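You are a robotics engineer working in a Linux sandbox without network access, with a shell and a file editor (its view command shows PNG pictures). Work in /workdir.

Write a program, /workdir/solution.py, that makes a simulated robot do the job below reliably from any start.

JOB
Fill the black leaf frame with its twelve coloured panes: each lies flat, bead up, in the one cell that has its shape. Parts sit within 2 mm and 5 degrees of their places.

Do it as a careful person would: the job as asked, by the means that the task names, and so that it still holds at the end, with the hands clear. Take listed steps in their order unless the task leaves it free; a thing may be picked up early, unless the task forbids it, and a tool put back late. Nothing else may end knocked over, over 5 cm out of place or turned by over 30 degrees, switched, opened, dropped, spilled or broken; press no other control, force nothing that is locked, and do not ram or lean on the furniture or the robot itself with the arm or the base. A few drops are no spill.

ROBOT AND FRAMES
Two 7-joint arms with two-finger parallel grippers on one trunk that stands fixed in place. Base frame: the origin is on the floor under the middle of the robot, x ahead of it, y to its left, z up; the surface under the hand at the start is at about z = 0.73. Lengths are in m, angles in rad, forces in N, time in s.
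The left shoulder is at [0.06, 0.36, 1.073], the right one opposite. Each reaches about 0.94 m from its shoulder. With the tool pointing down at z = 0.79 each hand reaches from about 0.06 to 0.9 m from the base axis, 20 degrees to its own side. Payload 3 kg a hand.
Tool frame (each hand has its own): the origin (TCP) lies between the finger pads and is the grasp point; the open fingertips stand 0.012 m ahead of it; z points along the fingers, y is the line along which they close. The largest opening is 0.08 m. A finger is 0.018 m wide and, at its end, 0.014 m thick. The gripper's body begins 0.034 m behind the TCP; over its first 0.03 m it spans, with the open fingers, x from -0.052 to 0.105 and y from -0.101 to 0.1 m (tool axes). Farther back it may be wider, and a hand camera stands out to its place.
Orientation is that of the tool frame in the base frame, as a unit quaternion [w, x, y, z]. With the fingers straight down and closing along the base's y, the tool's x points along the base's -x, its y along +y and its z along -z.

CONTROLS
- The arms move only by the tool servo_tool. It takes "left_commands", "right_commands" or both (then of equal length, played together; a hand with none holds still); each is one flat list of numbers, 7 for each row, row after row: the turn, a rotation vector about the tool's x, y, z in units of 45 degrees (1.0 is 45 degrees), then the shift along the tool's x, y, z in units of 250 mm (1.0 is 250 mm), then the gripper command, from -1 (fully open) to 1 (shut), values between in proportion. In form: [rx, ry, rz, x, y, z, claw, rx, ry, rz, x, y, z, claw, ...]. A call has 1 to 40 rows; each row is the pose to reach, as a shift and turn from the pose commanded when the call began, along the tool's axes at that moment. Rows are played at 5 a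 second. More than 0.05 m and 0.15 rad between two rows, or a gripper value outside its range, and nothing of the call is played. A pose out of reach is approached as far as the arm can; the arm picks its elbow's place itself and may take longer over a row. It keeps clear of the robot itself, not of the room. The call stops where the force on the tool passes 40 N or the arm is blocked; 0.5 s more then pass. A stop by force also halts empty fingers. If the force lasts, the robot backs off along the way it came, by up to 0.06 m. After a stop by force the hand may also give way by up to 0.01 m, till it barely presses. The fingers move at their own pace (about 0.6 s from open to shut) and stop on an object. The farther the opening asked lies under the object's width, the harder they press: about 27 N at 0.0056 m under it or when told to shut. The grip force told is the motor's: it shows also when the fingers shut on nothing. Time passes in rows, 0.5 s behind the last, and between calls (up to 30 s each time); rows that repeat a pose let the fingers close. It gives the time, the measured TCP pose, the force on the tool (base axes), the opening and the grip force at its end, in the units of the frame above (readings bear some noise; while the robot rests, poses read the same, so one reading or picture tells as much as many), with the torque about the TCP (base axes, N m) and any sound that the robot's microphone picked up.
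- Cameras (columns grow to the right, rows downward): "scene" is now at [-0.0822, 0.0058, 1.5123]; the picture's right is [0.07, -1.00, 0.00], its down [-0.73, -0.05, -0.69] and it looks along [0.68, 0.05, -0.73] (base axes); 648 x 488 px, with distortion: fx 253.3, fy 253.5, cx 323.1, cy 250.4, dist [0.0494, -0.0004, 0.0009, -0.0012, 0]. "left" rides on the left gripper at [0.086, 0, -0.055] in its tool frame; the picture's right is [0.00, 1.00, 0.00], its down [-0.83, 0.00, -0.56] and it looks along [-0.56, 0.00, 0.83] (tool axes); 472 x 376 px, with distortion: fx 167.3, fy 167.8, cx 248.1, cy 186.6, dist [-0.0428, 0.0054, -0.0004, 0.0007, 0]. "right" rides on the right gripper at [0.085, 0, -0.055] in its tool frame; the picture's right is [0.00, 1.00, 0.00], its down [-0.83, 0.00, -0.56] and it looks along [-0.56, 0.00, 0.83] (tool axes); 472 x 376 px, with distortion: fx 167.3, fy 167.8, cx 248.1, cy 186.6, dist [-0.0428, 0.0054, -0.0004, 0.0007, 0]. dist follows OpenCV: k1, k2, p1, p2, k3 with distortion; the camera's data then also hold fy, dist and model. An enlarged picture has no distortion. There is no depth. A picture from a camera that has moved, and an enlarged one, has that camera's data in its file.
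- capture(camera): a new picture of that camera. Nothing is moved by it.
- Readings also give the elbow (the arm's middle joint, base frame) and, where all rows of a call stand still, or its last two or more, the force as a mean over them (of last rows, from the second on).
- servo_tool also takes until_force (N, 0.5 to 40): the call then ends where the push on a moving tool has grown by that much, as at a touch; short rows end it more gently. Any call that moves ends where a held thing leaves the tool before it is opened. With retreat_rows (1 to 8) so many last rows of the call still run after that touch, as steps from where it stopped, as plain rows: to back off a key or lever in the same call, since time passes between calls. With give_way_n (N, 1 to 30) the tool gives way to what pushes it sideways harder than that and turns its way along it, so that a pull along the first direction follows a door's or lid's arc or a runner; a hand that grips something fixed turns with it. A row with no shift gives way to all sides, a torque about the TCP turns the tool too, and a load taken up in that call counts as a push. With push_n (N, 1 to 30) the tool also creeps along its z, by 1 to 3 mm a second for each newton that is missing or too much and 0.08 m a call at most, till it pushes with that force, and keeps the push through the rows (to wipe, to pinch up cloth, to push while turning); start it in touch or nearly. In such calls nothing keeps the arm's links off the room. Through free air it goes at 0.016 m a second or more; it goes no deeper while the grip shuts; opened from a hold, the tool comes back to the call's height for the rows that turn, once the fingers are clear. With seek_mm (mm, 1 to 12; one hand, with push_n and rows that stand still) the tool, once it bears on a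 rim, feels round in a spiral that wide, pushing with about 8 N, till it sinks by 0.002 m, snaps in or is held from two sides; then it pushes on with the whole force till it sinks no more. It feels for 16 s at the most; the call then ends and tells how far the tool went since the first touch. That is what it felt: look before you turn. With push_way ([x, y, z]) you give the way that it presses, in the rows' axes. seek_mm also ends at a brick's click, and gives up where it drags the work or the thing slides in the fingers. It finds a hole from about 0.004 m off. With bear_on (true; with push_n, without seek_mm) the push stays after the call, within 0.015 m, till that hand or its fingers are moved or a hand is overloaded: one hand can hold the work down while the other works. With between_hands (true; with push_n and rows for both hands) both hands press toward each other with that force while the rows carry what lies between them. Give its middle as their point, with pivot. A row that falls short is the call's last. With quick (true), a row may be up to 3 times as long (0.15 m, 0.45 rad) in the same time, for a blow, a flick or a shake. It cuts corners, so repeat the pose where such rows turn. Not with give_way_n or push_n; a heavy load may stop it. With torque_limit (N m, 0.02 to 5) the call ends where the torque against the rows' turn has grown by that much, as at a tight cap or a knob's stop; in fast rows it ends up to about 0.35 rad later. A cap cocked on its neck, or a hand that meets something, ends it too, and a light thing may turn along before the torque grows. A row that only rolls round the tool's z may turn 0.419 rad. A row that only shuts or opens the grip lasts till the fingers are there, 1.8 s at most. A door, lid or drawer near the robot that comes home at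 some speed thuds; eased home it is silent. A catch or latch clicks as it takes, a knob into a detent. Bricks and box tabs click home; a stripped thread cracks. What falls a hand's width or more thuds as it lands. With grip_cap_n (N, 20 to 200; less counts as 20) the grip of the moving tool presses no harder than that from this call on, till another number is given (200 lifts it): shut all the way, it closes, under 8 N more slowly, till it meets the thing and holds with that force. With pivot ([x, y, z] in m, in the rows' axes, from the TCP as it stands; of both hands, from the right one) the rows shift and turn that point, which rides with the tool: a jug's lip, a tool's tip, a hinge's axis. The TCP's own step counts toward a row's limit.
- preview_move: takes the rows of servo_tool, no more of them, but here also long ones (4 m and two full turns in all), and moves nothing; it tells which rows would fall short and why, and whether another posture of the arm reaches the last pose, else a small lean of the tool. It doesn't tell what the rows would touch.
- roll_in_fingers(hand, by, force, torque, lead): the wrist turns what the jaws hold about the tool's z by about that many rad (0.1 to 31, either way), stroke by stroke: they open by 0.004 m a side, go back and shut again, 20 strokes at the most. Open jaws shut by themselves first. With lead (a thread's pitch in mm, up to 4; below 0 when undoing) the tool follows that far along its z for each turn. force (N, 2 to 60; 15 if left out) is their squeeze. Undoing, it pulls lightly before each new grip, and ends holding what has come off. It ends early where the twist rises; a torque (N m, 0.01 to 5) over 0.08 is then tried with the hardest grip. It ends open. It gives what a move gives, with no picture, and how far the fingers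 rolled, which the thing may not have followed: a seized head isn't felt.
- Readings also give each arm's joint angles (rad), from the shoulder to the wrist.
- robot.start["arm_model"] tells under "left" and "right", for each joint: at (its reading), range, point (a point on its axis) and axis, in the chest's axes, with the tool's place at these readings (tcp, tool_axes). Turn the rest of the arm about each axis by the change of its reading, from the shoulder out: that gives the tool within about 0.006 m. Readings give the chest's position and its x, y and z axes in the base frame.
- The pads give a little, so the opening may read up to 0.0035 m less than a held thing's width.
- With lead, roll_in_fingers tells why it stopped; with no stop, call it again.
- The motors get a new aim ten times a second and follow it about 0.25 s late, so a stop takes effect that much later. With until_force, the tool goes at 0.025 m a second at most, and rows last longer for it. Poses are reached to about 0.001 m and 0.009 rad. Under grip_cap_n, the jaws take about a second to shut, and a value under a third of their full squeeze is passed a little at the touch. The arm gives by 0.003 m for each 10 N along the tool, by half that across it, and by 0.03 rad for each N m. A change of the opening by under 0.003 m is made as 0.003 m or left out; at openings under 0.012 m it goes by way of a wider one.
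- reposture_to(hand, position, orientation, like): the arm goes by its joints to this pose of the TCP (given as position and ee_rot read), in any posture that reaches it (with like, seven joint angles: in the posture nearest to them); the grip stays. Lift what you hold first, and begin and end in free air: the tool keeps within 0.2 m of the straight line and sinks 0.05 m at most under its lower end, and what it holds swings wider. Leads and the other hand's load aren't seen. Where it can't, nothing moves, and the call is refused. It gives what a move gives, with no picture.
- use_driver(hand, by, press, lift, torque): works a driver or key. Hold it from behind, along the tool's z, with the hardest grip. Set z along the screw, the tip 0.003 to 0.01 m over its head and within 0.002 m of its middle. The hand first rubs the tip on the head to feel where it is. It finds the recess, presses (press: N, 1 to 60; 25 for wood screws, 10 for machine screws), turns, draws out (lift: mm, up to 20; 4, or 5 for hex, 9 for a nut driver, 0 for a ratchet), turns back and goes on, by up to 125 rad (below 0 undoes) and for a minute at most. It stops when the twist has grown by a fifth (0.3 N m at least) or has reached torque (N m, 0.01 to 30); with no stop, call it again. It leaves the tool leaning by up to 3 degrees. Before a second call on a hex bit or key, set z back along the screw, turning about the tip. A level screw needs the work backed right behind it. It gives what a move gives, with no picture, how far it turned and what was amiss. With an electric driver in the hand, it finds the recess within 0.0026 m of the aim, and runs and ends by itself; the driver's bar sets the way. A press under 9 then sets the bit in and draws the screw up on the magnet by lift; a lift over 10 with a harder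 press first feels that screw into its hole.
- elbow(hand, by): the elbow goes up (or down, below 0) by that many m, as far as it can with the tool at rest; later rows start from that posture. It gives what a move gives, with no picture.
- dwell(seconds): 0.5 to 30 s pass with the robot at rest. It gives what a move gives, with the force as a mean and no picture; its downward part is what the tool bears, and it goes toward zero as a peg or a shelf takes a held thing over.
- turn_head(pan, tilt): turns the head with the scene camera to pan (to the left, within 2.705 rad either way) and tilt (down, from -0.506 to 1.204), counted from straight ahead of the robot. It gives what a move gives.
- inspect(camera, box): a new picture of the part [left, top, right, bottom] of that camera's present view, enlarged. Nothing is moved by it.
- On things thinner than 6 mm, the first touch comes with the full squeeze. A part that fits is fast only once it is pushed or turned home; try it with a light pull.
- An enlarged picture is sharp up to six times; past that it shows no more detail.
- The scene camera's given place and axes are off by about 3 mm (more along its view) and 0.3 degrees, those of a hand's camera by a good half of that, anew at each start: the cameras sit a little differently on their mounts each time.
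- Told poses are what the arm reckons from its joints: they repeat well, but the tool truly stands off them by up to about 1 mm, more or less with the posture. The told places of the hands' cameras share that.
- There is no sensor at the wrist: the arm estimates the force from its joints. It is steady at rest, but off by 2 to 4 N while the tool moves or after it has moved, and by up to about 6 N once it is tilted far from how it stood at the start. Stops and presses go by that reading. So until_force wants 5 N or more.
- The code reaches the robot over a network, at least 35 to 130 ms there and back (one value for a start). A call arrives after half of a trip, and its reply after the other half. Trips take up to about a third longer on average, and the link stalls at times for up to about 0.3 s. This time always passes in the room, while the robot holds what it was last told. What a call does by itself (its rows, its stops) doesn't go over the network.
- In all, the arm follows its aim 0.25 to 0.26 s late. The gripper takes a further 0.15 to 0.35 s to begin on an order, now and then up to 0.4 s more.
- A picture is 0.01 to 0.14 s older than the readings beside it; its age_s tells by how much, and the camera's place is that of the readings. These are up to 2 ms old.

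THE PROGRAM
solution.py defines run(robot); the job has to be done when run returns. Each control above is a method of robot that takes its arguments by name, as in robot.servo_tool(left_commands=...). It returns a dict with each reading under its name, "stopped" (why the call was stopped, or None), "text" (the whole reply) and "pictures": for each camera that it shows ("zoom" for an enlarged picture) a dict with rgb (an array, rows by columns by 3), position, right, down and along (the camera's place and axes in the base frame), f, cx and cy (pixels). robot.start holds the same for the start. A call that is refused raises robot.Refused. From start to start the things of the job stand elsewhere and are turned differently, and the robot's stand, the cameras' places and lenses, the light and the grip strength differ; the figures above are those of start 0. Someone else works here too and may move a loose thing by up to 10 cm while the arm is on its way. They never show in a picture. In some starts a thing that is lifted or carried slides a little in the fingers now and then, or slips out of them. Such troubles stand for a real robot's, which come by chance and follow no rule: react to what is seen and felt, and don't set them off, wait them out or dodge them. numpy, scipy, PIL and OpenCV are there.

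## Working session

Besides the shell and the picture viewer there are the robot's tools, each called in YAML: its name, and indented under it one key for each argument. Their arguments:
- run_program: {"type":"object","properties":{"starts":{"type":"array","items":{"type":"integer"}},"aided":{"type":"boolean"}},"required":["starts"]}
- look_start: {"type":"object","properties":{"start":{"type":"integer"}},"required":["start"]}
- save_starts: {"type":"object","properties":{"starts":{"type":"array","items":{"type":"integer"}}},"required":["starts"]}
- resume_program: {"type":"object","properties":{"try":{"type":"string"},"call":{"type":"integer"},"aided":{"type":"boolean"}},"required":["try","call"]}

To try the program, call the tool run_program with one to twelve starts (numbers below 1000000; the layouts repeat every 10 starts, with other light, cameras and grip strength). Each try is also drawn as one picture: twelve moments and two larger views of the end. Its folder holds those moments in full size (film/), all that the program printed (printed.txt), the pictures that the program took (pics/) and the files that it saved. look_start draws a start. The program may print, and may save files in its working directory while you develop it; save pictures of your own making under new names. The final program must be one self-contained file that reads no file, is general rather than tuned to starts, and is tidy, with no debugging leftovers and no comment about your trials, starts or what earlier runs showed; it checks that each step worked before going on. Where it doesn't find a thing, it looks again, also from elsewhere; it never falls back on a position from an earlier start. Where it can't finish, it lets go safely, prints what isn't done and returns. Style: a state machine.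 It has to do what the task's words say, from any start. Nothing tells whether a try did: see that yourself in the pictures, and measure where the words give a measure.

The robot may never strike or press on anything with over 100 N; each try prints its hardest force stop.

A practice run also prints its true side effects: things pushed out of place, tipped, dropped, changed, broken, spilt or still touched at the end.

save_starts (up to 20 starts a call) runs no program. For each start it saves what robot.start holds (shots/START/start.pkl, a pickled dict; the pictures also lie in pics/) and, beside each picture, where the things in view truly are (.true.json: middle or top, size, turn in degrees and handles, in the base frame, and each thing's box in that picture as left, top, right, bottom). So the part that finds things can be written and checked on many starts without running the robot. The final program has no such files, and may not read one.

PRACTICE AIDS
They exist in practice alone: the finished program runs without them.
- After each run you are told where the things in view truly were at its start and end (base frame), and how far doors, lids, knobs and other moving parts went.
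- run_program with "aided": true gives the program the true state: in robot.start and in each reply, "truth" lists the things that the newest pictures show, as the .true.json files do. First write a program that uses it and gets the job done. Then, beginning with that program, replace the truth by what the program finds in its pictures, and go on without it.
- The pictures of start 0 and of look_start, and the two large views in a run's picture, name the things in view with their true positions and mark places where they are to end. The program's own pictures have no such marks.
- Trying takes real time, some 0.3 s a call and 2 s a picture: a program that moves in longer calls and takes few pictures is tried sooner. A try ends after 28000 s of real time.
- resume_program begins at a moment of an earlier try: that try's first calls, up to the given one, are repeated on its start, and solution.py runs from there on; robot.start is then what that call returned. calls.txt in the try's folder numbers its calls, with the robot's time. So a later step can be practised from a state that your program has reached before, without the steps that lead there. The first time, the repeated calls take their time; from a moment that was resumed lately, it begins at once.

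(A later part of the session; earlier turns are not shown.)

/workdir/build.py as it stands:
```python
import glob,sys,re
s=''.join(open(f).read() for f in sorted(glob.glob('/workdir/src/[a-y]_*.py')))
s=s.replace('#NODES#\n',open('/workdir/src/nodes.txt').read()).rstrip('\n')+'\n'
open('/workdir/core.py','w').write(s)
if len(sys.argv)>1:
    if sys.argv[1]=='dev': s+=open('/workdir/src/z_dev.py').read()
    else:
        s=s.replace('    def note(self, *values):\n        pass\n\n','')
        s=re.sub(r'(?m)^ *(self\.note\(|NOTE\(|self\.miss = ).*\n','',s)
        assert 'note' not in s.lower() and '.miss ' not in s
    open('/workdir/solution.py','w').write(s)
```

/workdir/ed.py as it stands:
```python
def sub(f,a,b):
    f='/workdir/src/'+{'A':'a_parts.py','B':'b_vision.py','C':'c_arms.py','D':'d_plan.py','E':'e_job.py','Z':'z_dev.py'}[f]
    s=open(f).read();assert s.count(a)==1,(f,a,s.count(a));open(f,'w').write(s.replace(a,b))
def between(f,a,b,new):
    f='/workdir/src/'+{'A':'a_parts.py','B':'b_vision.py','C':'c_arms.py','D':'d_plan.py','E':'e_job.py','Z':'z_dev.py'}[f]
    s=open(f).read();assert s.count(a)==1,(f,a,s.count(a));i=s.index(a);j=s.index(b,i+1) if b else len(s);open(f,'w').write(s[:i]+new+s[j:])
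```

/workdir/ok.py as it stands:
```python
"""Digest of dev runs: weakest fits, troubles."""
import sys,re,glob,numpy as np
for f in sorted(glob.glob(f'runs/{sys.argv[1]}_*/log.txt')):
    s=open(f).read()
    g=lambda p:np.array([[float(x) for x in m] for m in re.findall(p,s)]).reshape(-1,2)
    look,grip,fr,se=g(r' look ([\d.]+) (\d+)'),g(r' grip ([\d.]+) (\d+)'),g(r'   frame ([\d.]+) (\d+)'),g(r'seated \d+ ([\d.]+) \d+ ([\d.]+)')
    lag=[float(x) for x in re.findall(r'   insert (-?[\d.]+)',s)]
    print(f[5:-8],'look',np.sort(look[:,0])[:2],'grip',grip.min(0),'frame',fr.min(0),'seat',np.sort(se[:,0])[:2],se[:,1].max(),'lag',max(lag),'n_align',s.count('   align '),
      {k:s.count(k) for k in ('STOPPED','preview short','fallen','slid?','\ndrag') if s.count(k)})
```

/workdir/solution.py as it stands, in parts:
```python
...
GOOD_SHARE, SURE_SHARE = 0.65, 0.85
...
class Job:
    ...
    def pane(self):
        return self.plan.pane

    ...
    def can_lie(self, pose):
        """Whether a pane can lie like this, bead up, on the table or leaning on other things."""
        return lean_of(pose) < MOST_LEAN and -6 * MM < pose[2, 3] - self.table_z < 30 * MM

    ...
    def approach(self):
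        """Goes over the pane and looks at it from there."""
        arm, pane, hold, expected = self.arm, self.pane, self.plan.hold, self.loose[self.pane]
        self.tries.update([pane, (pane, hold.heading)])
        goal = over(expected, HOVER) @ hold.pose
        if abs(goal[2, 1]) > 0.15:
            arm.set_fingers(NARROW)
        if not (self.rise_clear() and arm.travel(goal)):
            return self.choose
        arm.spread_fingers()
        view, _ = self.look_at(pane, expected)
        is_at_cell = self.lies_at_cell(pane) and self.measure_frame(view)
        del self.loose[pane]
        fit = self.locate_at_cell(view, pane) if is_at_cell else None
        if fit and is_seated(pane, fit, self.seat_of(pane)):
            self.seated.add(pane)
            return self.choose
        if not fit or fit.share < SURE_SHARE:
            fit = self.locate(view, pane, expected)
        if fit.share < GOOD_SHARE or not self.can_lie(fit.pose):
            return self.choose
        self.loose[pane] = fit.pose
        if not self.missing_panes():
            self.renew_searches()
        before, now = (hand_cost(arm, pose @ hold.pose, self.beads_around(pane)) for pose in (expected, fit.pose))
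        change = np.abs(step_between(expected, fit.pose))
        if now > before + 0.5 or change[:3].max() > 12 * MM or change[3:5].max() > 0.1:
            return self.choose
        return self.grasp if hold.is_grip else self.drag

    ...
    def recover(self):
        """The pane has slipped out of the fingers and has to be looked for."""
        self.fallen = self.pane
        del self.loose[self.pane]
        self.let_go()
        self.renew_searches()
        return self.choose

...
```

run_program:
  starts: [155,160,161,162,163,164,166,167,168,169]
  aided: true

```text
start 155: the program ran to its end; ended at 542 s after 329 calls; force stops 0; side effects: none; picture: runs/021_start155/film.png
truly, at the start (base frame, m): leaf pane middle [0.452, -0.172, 0.739], turned -10.0 degrees; leaf pane middle [0.654, 0.228, 0.739], turned -156.0 degrees; leaf pane middle [0.652, -0.204, 0.739], turned 144.0 degrees; leaf pane middle [0.897, 0.254, 0.739], turned 164.0 degrees; leaf pane middle [0.825, -0.112, 0.739], turned -80.0 degrees; leaf pane middle [0.655, 0.322, 0.739], turned 113.0 degrees; leaf pane middle [0.645, -0.126, 0.739], turned 38.0 degrees; leaf pane middle [0.786, 0.281, 0.739], turned 40.0 degrees; leaf pane middle [0.548, 0.328, 0.739], turned 66.0 degrees; leaf pane middle [0.538, -0.119, 0.739], turned -102.0 degrees; leaf pane middle [0.525, 0.228, 0.739], turned 77.0 degrees; leaf pane middle [0.801, -0.185, 0.74], turned 92.0 degrees; letter s block middle [0.625, 0.435, 0.742], turned -65.0 degrees; letter a block middle [0.7, 0.48, 0.742], turned 80.0 degrees; letter n block middle [0.56, 0.495, 0.742], turned -165.0 degrees; leaf frame middle [0.66, 0.058, 0.736], turned -90.0 degrees
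truly, at the end (base frame, m): leaf pane middle [0.604, 0.009, 0.745], turned -90.0 degrees; leaf pane middle [0.631, 0.001, 0.745], turned -90.0 degrees; leaf pane middle [0.672, 0.001, 0.745], turned -90.0 degrees; leaf pane middle [0.684, 0.011, 0.745], turned -90.0 degrees; leaf pane middle [0.711, 0.043, 0.745], turned -90.0 degrees; leaf pane middle [0.714, 0.079, 0.745], turned -90.0 degrees; leaf pane middle [0.679, 0.109, 0.745], turned -90.0 degrees; leaf pane middle [0.667, 0.117, 0.745], turned -90.0 degrees; leaf pane middle [0.63, 0.112, 0.745], turned -90.0 degrees; leaf pane middle [0.602, 0.107, 0.745], turned -90.0 degrees; leaf pane middle [0.631, 0.06, 0.745], turned -90.0 degrees; leaf pane middle [0.573, 0.053, 0.745], turned -91.0 degrees; brass lock middle [0.55, 0.585, 0.741], turned -75.0 degrees; letter n block middle [0.56, 0.495, 0.742], turned -165.0 degrees; letter s block middle [0.625, 0.435, 0.742], turned -65.0 degrees; iron chase middle [0.64, 0.66, 0.742], turned -90.0 degrees
open [] {'survey': 1, 'approach': 16, 'insert': 12, 'check': 12, 'look_around': 1, 'set_down': 1, 'review': 1}

start 160: the program ran to its end; ended at 429 s after 290 calls; force stops 0; side effects: none; picture: runs/021_start160/film.png
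truly, at the start (base frame, m): leaf pane middle [0.533, -0.236, 0.739], turned -11.0 degrees; leaf pane middle [0.716, 0.188, 0.739], turned -173.0 degrees; leaf pane middle [0.701, -0.255, 0.739], turned 141.0 degrees; leaf pane middle [0.872, 0.282, 0.739], turned 135.0 degrees; leaf pane middle [0.84, -0.162, 0.739], turned -102.0 degrees; leaf pane middle [0.682, 0.254, 0.739], turned 85.0 degrees; leaf pane middle [0.695, -0.176, 0.739], turned 38.0 degrees; leaf pane middle [0.845, 0.191, 0.739], turned 32.0 degrees; leaf pane middle [0.528, 0.147, 0.739], turned 112.0 degrees; leaf pane middle [0.484, -0.074, 0.739], turned -82.0 degrees; leaf pane middle [0.6, 0.174, 0.739], turned 68.0 degrees; leaf pane middle [0.794, -0.256, 0.74], turned 71.0 degrees; letter s block middle [0.675, 0.385, 0.742], turned -65.0 degrees; letter n block middle [0.61, 0.445, 0.742], turned -165.0 degrees; leaf frame middle [0.71, 0.008, 0.736], turned -90.0 degrees; large silicone mat middle [0.71, 0.01, 0.731], turned -90.0 degrees
truly, at the end (base frame, m): leaf pane middle [0.654, -0.041, 0.745], turned -90.0 degrees; leaf pane middle [0.681, -0.049, 0.745], turned -89.0 degrees; leaf pane middle [0.723, -0.049, 0.745], turned -90.0 degrees; leaf pane middle [0.734, -0.039, 0.745], turned -90.0 degrees; leaf pane middle [0.761, -0.007, 0.745], turned -90.0 degrees; leaf pane middle [0.764, 0.029, 0.745], turned -90.0 degrees; leaf pane middle [0.73, 0.058, 0.745], turned -90.0 degrees; leaf pane middle [0.717, 0.067, 0.745], turned -90.0 degrees; leaf pane middle [0.679, 0.062, 0.745], turned -90.0 degrees; leaf pane middle [0.652, 0.057, 0.745], turned -90.0 degrees; leaf pane middle [0.681, 0.01, 0.745], turned -90.0 degrees; leaf pane middle [0.624, 0.003, 0.745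], turned -90.0 degrees; brass lock middle [0.6, 0.535, 0.741], turned -75.0 degrees; letter n block middle [0.61, 0.445, 0.742], turned -165.0 degrees; iron chase middle [0.69, 0.61, 0.742], turned -90.0 degrees; letter s block middle [0.675, 0.385, 0.742], turned -65.0 degrees
open [] {'survey': 1, 'approach': 13, 'insert': 12, 'check': 12, 'set_down': 1, 'review': 1}

start 161: the program ran to its end; ended at 540 s after 327 calls; force stops 0; side effects: none; picture: runs/021_start161/film.png
truly, at the start (base frame, m): leaf pane middle [0.491, -0.153, 0.739], turned 5.0 degrees; leaf pane middle [0.667, 0.217, 0.739], turned -163.0 degrees; leaf pane middle [0.702, -0.253, 0.739], turned 144.0 degrees; leaf pane middle [0.91, 0.139, 0.739], turned 147.0 degrees; leaf pane middle [0.821, -0.159, 0.739], turned -87.0 degrees; leaf pane middle [0.698, 0.28, 0.739], turned 96.0 degrees; leaf pane middle [0.69, -0.174, 0.739], turned 39.0 degrees; leaf pane middle [0.822, 0.199, 0.739], turned 43.0 degrees; leaf pane middle [0.568, 0.255, 0.739], turned 103.0 degrees; leaf pane middle [0.586, -0.174, 0.739], turned -96.0 degrees; leaf pane middle [0.556, 0.172, 0.739], turned 73.0 degrees; leaf pane middle [0.855, -0.244, 0.74], turned 73.0 degrees; leaf frame middle [0.71, 0.009, 0.736], turned -90.0 degrees; large silicone mat middle [0.71, 0.01, 0.731], turned -90.0 degrees; letter s block middle [0.675, 0.385, 0.742], turned -65.0 degrees; letter a block middle [0.75, 0.43, 0.742], turned 80.0 degrees
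truly, at the end (base frame, m): leaf pane middle [0.655, -0.04, 0.745], turned -90.0 degrees; leaf pane middle [0.681, -0.048, 0.745], turned -89.0 degrees; leaf pane middle [0.722, -0.049, 0.745], turned -90.0 degrees; leaf pane middle [0.734, -0.039, 0.745], turned -90.0 degrees; leaf pane middle [0.761, -0.007, 0.745], turned -90.0 degrees; leaf pane middle [0.763, 0.03, 0.745], turned -90.0 degrees; leaf pane middle [0.729, 0.059, 0.745], turned -90.0 degrees; leaf pane middle [0.717, 0.067, 0.745], turned -90.0 degrees; leaf pane middle [0.679, 0.062, 0.745], turned -90.0 degrees; leaf pane middle [0.651, 0.058, 0.745], turned -90.0 degrees; leaf pane middle [0.68, 0.01, 0.745], turned -90.0 degrees; leaf pane middle [0.624, 0.003, 0.745], turned -90.0 degrees; brass lock middle [0.6, 0.535, 0.741], turned -75.0 degrees; letter n block middle [0.61, 0.445, 0.742], turned -165.0 degrees; iron chase middle [0.69, 0.61, 0.742], turned -90.0 degrees; letter s block middle [0.675, 0.385, 0.742], turned -65.0 degrees
open [] {'survey': 1, 'approach': 16, 'insert': 12, 'check': 12, 'look_around': 1, 'set_down': 1, 'review': 1}

start 162: the program ran to its end; ended at 464 s after 295 calls; force stops 0; side effects: none; picture: runs/021_start162/film.png
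truly, at the start (base frame, m): leaf pane middle [0.533, -0.208, 0.739], turned 1.0 degrees; leaf pane middle [0.69, 0.244, 0.739], turned 160.0 degrees; leaf pane middle [0.655, -0.203, 0.739], turned 144.0 degrees; leaf pane middle [0.896, 0.24, 0.739], turned 155.0 degrees; leaf pane middle [0.779, -0.12, 0.739], turned -86.0 degrees; leaf pane middle [0.651, 0.327, 0.739], turned 68.0 degrees; leaf pane middle [0.645, -0.125, 0.739], turned 38.0 degrees; leaf pane middle [0.787, 0.257, 0.739], turned 55.0 degrees; leaf pane middle [0.484, 0.232, 0.739], turned 116.0 degrees; leaf pane middle [0.543, -0.12, 0.739], turned -105.0 degrees; leaf pane middle [0.453, 0.101, 0.739], turned 108.0 degrees; leaf pane middle [0.835, -0.189, 0.74], turned 112.0 degrees; leaf frame middle [0.66, 0.059, 0.736], turned -90.0 degrees; large silicone mat middle [0.66, 0.06, 0.731], turned -90.0 degrees; letter s block middle [0.625, 0.435, 0.742], turned -65.0 degrees
truly, at the end (base frame, m): leaf pane middle [0.604, 0.01, 0.745], turned -91.0 degrees; leaf pane middle [0.63, 0.002, 0.745], turned -90.0 degrees; leaf pane middle [0.673, 0.001, 0.745], turned -90.0 degrees; leaf pane middle [0.684, 0.011, 0.745], turned -90.0 degrees; leaf pane middle [0.711, 0.043, 0.745], turned -90.0 degrees; leaf pane middle [0.714, 0.08, 0.745], turned -90.0 degrees; leaf pane middle [0.679, 0.109, 0.745], turned -90.0 degrees; leaf pane middle [0.667, 0.117, 0.745], turned -90.0 degrees; leaf pane middle [0.63, 0.112, 0.745], turned -90.0 degrees; leaf pane middle [0.602, 0.108, 0.745], turned -90.0 degrees; leaf pane middle [0.63, 0.06, 0.745], turned -90.0 degrees; leaf pane middle [0.574, 0.053, 0.745], turned -90.0 degrees; brass lock middle [0.55, 0.585, 0.741], turned -75.0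 degrees; letter n block middle [0.56, 0.495, 0.742], turned -165.0 degrees; letter s block middle [0.625, 0.435, 0.742], turned -65.0 degrees; iron chase middle [0.64, 0.66, 0.742], turned -90.0 degrees
open [] {'survey': 1, 'approach': 14, 'insert': 12, 'check': 12, 'look_around': 1, 'set_down': 1, 'review': 1}

start 163: the program ran to its end; ended at 518 s after 316 calls; force stops 0; side effects: none; picture: runs/021_start163/film.png
truly, at the start (base frame, m): leaf pane middle [0.498, -0.204, 0.739], turned 7.0 degrees; leaf pane middle [0.674, 0.261, 0.739], turned -139.0 degrees; leaf pane middle [0.652, -0.203, 0.739], turned 144.0 degrees; leaf pane middle [0.902, 0.278, 0.739], turned 160.0 degrees; leaf pane middle [0.774, -0.136, 0.739], turned -95.0 degrees; leaf pane middle [0.63, 0.34, 0.739], turned 104.0 degrees; leaf pane middle [0.645, -0.125, 0.739], turned 38.0 degrees; leaf pane middle [0.896, 0.125, 0.739], turned 22.0 degrees; leaf pane middle [0.508, 0.334, 0.739], turned 117.0 degrees; leaf pane middle [0.467, 0.007, 0.739], turned -127.0 degrees; leaf pane middle [0.487, 0.21, 0.739], turned 80.0 degrees; leaf pane middle [0.75, -0.23, 0.74], turned 91.0 degrees; letter s block middle [0.625, 0.435, 0.742], turned -65.0 degrees; letter n block middle [0.56, 0.495, 0.742], turned -165.0 degrees; leaf frame middle [0.66, 0.059, 0.736], turned -90.0 degrees; large silicone mat middle [0.66, 0.06, 0.731], turned -90.0 degrees
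truly, at the end (base frame, m): leaf pane middle [0.604, 0.01, 0.745], turned -90.0 degrees; leaf pane middle [0.631, 0.002, 0.745], turned -89.0 degrees; leaf pane middle [0.673, 0.001, 0.745], turned -90.0 degrees; leaf pane middle [0.684, 0.011, 0.745], turned -90.0 degrees; leaf pane middle [0.711, 0.043, 0.745], turned -90.0 degrees; leaf pane middle [0.713, 0.08, 0.745], turned -90.0 degrees; leaf pane middle [0.679, 0.109, 0.745], turned -90.0 degrees; leaf pane middle [0.668, 0.117, 0.745], turned -90.0 degrees; leaf pane middle [0.63, 0.112, 0.745], turned -91.0 degrees; leaf pane middle [0.602, 0.107, 0.745], turned -90.0 degrees; leaf pane middle [0.631, 0.06, 0.745], turned -90.0 degrees; leaf pane middle [0.574, 0.053, 0.745], turned -90.0 degrees; brass lock middle [0.55, 0.585, 0.741], turned -75.0 degrees; letter n block middle [0.56, 0.495, 0.742], turned -165.0 degrees; letter s block middle [0.625, 0.435, 0.742], turned -65.0 degrees; iron chase middle [0.64, 0.66, 0.742], turned -90.0 degrees
open [] {'survey': 1, 'approach': 14, 'insert': 12, 'check': 12, 'set_down': 2, 'review': 1}

start 164: the program ran to its end; ended at 502 s after 314 calls; force stops 0; side effects: none; picture: runs/021_start164/film.png
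truly, at the start (base frame, m): leaf pane middle [0.544, -0.195, 0.739], turned -17.0 degrees; leaf pane middle [0.686, 0.237, 0.739], turned -169.0 degrees; leaf pane middle [0.652, -0.204, 0.739], turned 144.0 degrees; leaf pane middle [0.887, 0.238, 0.739], turned 122.0 degrees; leaf pane middle [0.878, -0.044, 0.739], turned -93.0 degrees; leaf pane middle [0.63, 0.309, 0.739], turned 81.0 degrees; leaf pane middle [0.645, -0.126, 0.739], turned 38.0 degrees; leaf pane middle [0.777, 0.278, 0.739], turned 49.0 degrees; leaf pane middle [0.518, 0.289, 0.739], turned 113.0 degrees; leaf pane middle [0.434, -0.056, 0.739], turned -76.0 degrees; leaf pane middle [0.474, 0.193, 0.739], turned 54.0 degrees; leaf pane middle [0.756, -0.175, 0.74], turned 120.0 degrees; leaf frame middle [0.66, 0.058, 0.736], turned -90.0 degrees; large silicone mat middle [0.66, 0.06, 0.731], turned -90.0 degrees; letter s block middle [0.625, 0.435, 0.742], turned -65.0 degrees; letter n block middle [0.56, 0.495, 0.742], turned -165.0 degrees
truly, at the end (base frame, m): leaf pane middle [0.604, 0.009, 0.745], turned -90.0 degrees; leaf pane middle [0.632, 0.001, 0.745], turned -90.0 degrees; leaf pane middle [0.673, 0.001, 0.745], turned -90.0 degrees; leaf pane middle [0.685, 0.011, 0.745], turned -90.0 degrees; leaf pane middle [0.711, 0.043, 0.745], turned -90.0 degrees; leaf pane middle [0.713, 0.079, 0.745], turned -90.0 degrees; leaf pane middle [0.679, 0.108, 0.745], turned -90.0 degrees; leaf pane middle [0.667, 0.117, 0.745], turned -90.0 degrees; leaf pane middle [0.629, 0.111, 0.745], turned -90.0 degrees; leaf pane middle [0.602, 0.107, 0.745], turned -90.0 degrees; leaf pane middle [0.631, 0.06, 0.745], turned -90.0 degrees; leaf pane middle [0.574, 0.053, 0.745],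 turned -89.0 degrees; brass lock middle [0.55, 0.585, 0.741], turned -75.0 degrees; letter n block middle [0.56, 0.495, 0.742], turned -165.0 degrees; letter s block middle [0.625, 0.435, 0.742], turned -65.0 degrees; iron chase middle [0.64, 0.66, 0.742], turned -90.0 degrees
open [] {'survey': 1, 'approach': 15, 'insert': 12, 'check': 12, 'set_down': 2, 'review': 1}

start 166: the program ran to its end; ended at 510 s after 326 calls; force stops 0; side effects: none; picture: runs/021_start166/film.png
truly, at the start (base frame, m): leaf pane middle [0.588, -0.239, 0.739], turned 0.0 degrees; leaf pane middle [0.659, 0.23, 0.739], turned -145.0 degrees; leaf pane middle [0.702, -0.254, 0.739], turned 144.0 degrees; leaf pane middle [0.808, 0.285, 0.739], turned 151.0 degrees; leaf pane middle [0.85, -0.162, 0.739], turned -94.0 degrees; leaf pane middle [0.692, 0.309, 0.739], turned 91.0 degrees; leaf pane middle [0.708, -0.174, 0.739], turned 37.0 degrees; leaf pane middle [0.863, 0.191, 0.739], turned 30.0 degrees; leaf pane middle [0.544, 0.24, 0.739], turned 109.0 degrees; leaf pane middle [0.537, -0.122, 0.739], turned -87.0 degrees; leaf pane middle [0.473, 0.069, 0.739], turned 104.0 degrees; leaf pane middle [0.884, -0.236, 0.74], turned 108.0 degrees; leaf frame middle [0.71, 0.008, 0.736], turned -90.0 degrees; large silicone mat middle [0.71, 0.01, 0.731], turned -90.0 degrees; letter s block middle [0.675, 0.385, 0.742], turned -65.0 degrees; letter n block middle [0.61, 0.445, 0.742], turned -165.0 degrees
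truly, at the end (base frame, m): leaf pane middle [0.654, -0.04, 0.745], turned -90.0 degrees; leaf pane middle [0.681, -0.048, 0.745], turned -89.0 degrees; leaf pane middle [0.723, -0.049, 0.745], turned -90.0 degrees; leaf pane middle [0.734, -0.039, 0.745], turned -89.0 degrees; leaf pane middle [0.761, -0.007, 0.745], turned -90.0 degrees; leaf pane middle [0.763, 0.029, 0.745], turned -90.0 degrees; leaf pane middle [0.73, 0.059, 0.745], turned -90.0 degrees; leaf pane middle [0.718, 0.066, 0.745], turned -90.0 degrees; leaf pane middle [0.679, 0.062, 0.745], turned -90.0 degrees; leaf pane middle [0.652, 0.058, 0.745], turned -90.0 degrees; leaf pane middle [0.681, 0.01, 0.745], turned -90.0 degrees; leaf pane middle [0.624, 0.003, 0.745], turned -89.0 degrees; brass lock middle [0.6, 0.535, 0.741], turned -75.0 degrees; letter n block middle [0.61, 0.445, 0.742], turned -165.0 degrees; iron chase middle [0.69, 0.61, 0.742], turned -90.0 degrees; letter s block middle [0.675, 0.385, 0.742], turned -65.0 degrees
open [] {'survey': 1, 'approach': 16, 'insert': 12, 'check': 12, 'set_down': 3, 'review': 1}

start 167: the program ran to its end; ended at 508 s after 321 calls; force stops 0; side effects: none; picture: runs/021_start167/film.png
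truly, at the start (base frame, m): leaf pane middle [0.558, -0.264, 0.739], turned -3.0 degrees; leaf pane middle [0.701, 0.185, 0.739], turned -160.0 degrees; leaf pane middle [0.727, -0.258, 0.739], turned 144.0 degrees; leaf pane middle [0.876, 0.303, 0.739], turned 108.0 degrees; leaf pane middle [0.829, -0.157, 0.739], turned -98.0 degrees; leaf pane middle [0.696, 0.29, 0.739], turned 79.0 degrees; leaf pane middle [0.687, -0.174, 0.739], turned 39.0 degrees; leaf pane middle [0.822, 0.196, 0.739], turned 31.0 degrees; leaf pane middle [0.522, 0.19, 0.739], turned 123.0 degrees; leaf pane middle [0.505, -0.089, 0.739], turned -123.0 degrees; leaf pane middle [0.502, 0.087, 0.739], turned 49.0 degrees; leaf pane middle [0.922, -0.219, 0.74], turned 102.0 degrees; letter s block middle [0.675, 0.385, 0.742], turned -65.0 degrees; letter n block middle [0.61, 0.445, 0.742], turned -165.0 degrees; leaf frame middle [0.71, 0.009, 0.736], turned -90.0 degrees; large silicone mat middle [0.71, 0.01, 0.731], turned -90.0 degrees
truly, at the end (base frame, m): leaf pane middle [0.654, -0.04, 0.745], turned -90.0 degrees; leaf pane middle [0.681, -0.048, 0.745], turned -89.0 degrees; leaf pane middle [0.723, -0.049, 0.745], turned -90.0 degrees; leaf pane middle [0.734, -0.039, 0.745], turned -90.0 degrees; leaf pane middle [0.761, -0.007, 0.745], turned -90.0 degrees; leaf pane middle [0.763, 0.029, 0.745], turned -90.0 degrees; leaf pane middle [0.729, 0.059, 0.745], turned -90.0 degrees; leaf pane middle [0.718, 0.067, 0.745], turned -90.0 degrees; leaf pane middle [0.68, 0.062, 0.745], turned -90.0 degrees; leaf pane middle [0.652, 0.058, 0.745], turned -90.0 degrees; leaf pane middle [0.681, 0.01, 0.745], turned -90.0 degrees; leaf pane middle [0.624, 0.003, 0.745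], turned -89.0 degrees; brass lock middle [0.6, 0.535, 0.741], turned -75.0 degrees; letter n block middle [0.61, 0.445, 0.742], turned -165.0 degrees; iron chase middle [0.69, 0.61, 0.742], turned -90.0 degrees; letter s block middle [0.675, 0.385, 0.742], turned -65.0 degrees
open [] {'survey': 1, 'approach': 16, 'insert': 12, 'check': 12, 'set_down': 2, 'review': 1}

start 168: the program ran to its end; ended at 500 s after 307 calls; force stops 0; side effects: none; picture: runs/021_start168/film.png
truly, at the start (base frame, m): leaf pane middle [0.494, -0.155, 0.739], turned 4.0 degrees; leaf pane middle [0.736, 0.18, 0.739], turned -172.0 degrees; leaf pane middle [0.702, -0.253, 0.739], turned 144.0 degrees; leaf pane middle [0.821, 0.279, 0.739], turned 154.0 degrees; leaf pane middle [0.866, -0.154, 0.739], turned -87.0 degrees; leaf pane middle [0.692, 0.258, 0.739], turned 97.0 degrees; leaf pane middle [0.695, -0.175, 0.739], turned 38.0 degrees; leaf pane middle [0.83, 0.194, 0.739], turned 35.0 degrees; leaf pane middle [0.514, 0.254, 0.739], turned 79.0 degrees; leaf pane middle [0.519, -0.029, 0.739], turned -129.0 degrees; leaf pane middle [0.489, 0.112, 0.739], turned 47.0 degrees; leaf pane middle [0.921, -0.227, 0.74], turned 111.0 degrees; letter s block middle [0.675, 0.385, 0.742], turned -65.0 degrees; letter n block middle [0.61, 0.445, 0.742], turned -165.0 degrees; letter a block middle [0.75, 0.43, 0.742], turned 80.0 degrees; brass lock middle [0.6, 0.535, 0.741], turned -75.0 degrees
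truly, at the end (base frame, m): leaf pane middle [0.654, -0.04, 0.745], turned -90.0 degrees; leaf pane middle [0.681, -0.048, 0.745], turned -90.0 degrees; leaf pane middle [0.723, -0.048, 0.745], turned -90.0 degrees; leaf pane middle [0.734, -0.039, 0.745], turned -89.0 degrees; leaf pane middle [0.761, -0.007, 0.745], turned -90.0 degrees; leaf pane middle [0.763, 0.029, 0.745], turned -90.0 degrees; leaf pane middle [0.73, 0.059, 0.745], turned -90.0 degrees; leaf pane middle [0.717, 0.067, 0.745], turned -90.0 degrees; leaf pane middle [0.68, 0.062, 0.745], turned -90.0 degrees; leaf pane middle [0.652, 0.058, 0.745], turned -90.0 degrees; leaf pane middle [0.681, 0.01, 0.745], turned -90.0 degrees; leaf pane middle [0.623, 0.003, 0.745], turned -89.0 degrees; brass lock middle [0.6, 0.535, 0.741], turned -75.0 degrees; letter n block middle [0.61, 0.445, 0.742], turned -165.0 degrees; iron chase middle [0.69, 0.61, 0.742], turned -90.0 degrees; letter s block middle [0.675, 0.385, 0.742], turned -65.0 degrees
open [] {'survey': 1, 'approach': 15, 'insert': 12, 'check': 12, 'set_down': 2, 'review': 1}

start 169: the program ran to its end; ended at 517 s after 324 calls; force stops 0; side effects: none; picture: runs/021_start169/film.png
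truly, at the start (base frame, m): leaf pane middle [0.514, -0.142, 0.739], turned 30.0 degrees; leaf pane middle [0.698, 0.209, 0.739], turned -151.0 degrees; leaf pane middle [0.702, -0.254, 0.739], turned 144.0 degrees; leaf pane middle [0.913, 0.183, 0.739], turned 132.0 degrees; leaf pane middle [0.891, -0.161, 0.739], turned -78.0 degrees; leaf pane middle [0.711, 0.279, 0.739], turned 87.0 degrees; leaf pane middle [0.694, -0.174, 0.739], turned 37.0 degrees; leaf pane middle [0.826, 0.222, 0.739], turned 33.0 degrees; leaf pane middle [0.531, 0.259, 0.739], turned 124.0 degrees; leaf pane middle [0.603, -0.188, 0.739], turned -85.0 degrees; leaf pane middle [0.506, 0.091, 0.739], turned 58.0 degrees; leaf pane middle [0.836, -0.27, 0.74], turned 86.0 degrees; leaf frame middle [0.71, 0.008, 0.736], turned -90.0 degrees; large silicone mat middle [0.71, 0.01, 0.731], turned -90.0 degrees; letter s block middle [0.675, 0.385, 0.742], turned -65.0 degrees; letter n block middle [0.61, 0.445, 0.742], turned -165.0 degrees
truly, at the end (base frame, m): leaf pane middle [0.655, -0.04, 0.745], turned -90.0 degrees; leaf pane middle [0.681, -0.049, 0.745], turned -89.0 degrees; leaf pane middle [0.723, -0.049, 0.745], turned -90.0 degrees; leaf pane middle [0.734, -0.039, 0.745], turned -90.0 degrees; leaf pane middle [0.761, -0.007, 0.745], turned -90.0 degrees; leaf pane middle [0.764, 0.029, 0.745], turned -90.0 degrees; leaf pane middle [0.729, 0.059, 0.745], turned -90.0 degrees; leaf pane middle [0.717, 0.067, 0.745], turned -90.0 degrees; leaf pane middle [0.68, 0.062, 0.745], turned -90.0 degrees; leaf pane middle [0.652, 0.058, 0.745], turned -90.0 degrees; leaf pane middle [0.681, 0.01, 0.745], turned -90.0 degrees; leaf pane middle [0.624, 0.003, 0.745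], turned -90.0 degrees; brass lock middle [0.6, 0.535, 0.741], turned -75.0 degrees; letter n block middle [0.61, 0.445, 0.742], turned -165.0 degrees; iron chase middle [0.69, 0.61, 0.742], turned -90.0 degrees; letter s block middle [0.675, 0.385, 0.742], turned -65.0 degrees
open [] {'survey': 1, 'approach': 18, 'insert': 12, 'check': 12, 'set_down': 2, 'recover': 1, 'look_around': 1, 'review': 1}
```

```bash
cd /workdir; python ok.py 021; grep -h "calibrate 0" runs/021*/log.txt | awk '{print $2}' | sort | head -3 | tr '\n' ' '; grep -h "mount" runs/021*/log.txt | awk '{print $NF}' | sort | tail -3 | tr '\n' ' '; grep -h "verdict" runs/021_*/log.txt | awk '{print $3, $4, $5}' | sort | uniq -c; grep -h "find frame" runs/021*/log.txt | awk '{printf "%s %s|",$3,$4}'
```

```text
021_start155 look [0.05 0.92] grip [  0.84 161.  ] frame [ 0.91 74.  ] seat [0.87 0.87] 4.83 lag 0.61 n_align 40 {'fallen': 1, 'slid?': 1}
021_start160 look [0.89 0.92] grip [  0.77 150.  ] frame [ 0.89 63.  ] seat [0.82 0.83] 0.98 lag 0.19 n_align 34 {}
021_start161 look [0.   0.82] grip [  0.81 170.  ] frame [ 0.92 64.  ] seat [0.86 0.88] 3.23 lag 0.5 n_align 40 {'fallen': 2, 'slid?': 1, '\ndrag': 1}
021_start162 look [0.01 0.9 ] grip [  0.83 141.  ] frame [ 0.88 65.  ] seat [0.9  0.91] 1.29 lag 0.66 n_align 31 {'fallen': 1, 'slid?': 2}
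021_start163 look [0.9  0.93] grip [  0.8 137. ] frame [ 0.89 70.  ] seat [0.87 0.89] 1.23 lag 0.21 n_align 36 {'slid?': 1}
021_start164 look [0.88 0.93] grip [ 0.84 93.  ] frame [ 0.9 64. ] seat [0.83 0.89] 3.58 lag 0.59 n_align 35 {}
021_start166 look [0.87 0.92] grip [ 0.76 50.  ] frame [ 0.85 81.  ] seat [0.82 0.9 ] 4.17 lag 0.38 n_align 34 {'slid?': 2}
021_start167 look [0.85 0.87] grip [ 0.85 56.  ] frame [ 0.88 67.  ] seat [0.82 0.87] 3.51 lag 0.57 n_align 37 {'fallen': 1, 'slid?': 2, '\ndrag': 1}
021_start168 look [0.83 0.86] grip [ 0.82 51.  ] frame [  0.9 104. ] seat [0.86 0.86] 1.16 lag 0.46 n_align 33 {'fallen': 1, '\ndrag': 1}
021_start169 look [0.37 0.87] grip [  0.77 138.  ] frame [ 0.88 83.  ] seat [0.89 0.91] 4.11 lag 0.94 n_align 33 {'STOPPED': 1, 'fallen': 1, 'slid?': 1}
0.89 0.89 0.92 2.08 2.15 2.22       6 False (0, 0.745,
    240 True (0, 0.745,
0.99 2315|0.67 238|0.95 2195|0.68 225|0.81 1879|0.66 221|0.93 2162|0.71 196|0.83 1919|0.68 244|0.81 1865|0.61 202|0.93 2134|0.59 196|0.90 2067|0.69 229|0.74 1692|0.72 240|0.95 2185|0.70 232|
```

```bash
cd /workdir && cat > e11.py <<'EOF'
from ed import *
sub('E','''        self.fallen = self.pane
        del self.loose[self.pane]
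''','''        print(f"The {self.pane.name} has slipped out of the fingers; looking for it.")
        self.fallen = self.pane
        del self.loose[self.pane]
''')
sub('E','''        """The pane has slipped out of the fingers and has to be looked for."""
''','''        """Gets the emptied hand clear and lines up the search for the pane."""
''')
sub('E','''        if fit.share < GOOD_SHARE or not self.can_lie(fit.pose):
''','''        if fit.share < GOOD_SHARE or not self.can_lie(fit.pose):
            print(f"The {pane.name} isn't where it was last seen; looking for it.")
''')
EOF
python e11.py && python build.py final && python -c "import solution" && cp solution.py final_v2.py && echo built
```

```text
built
```

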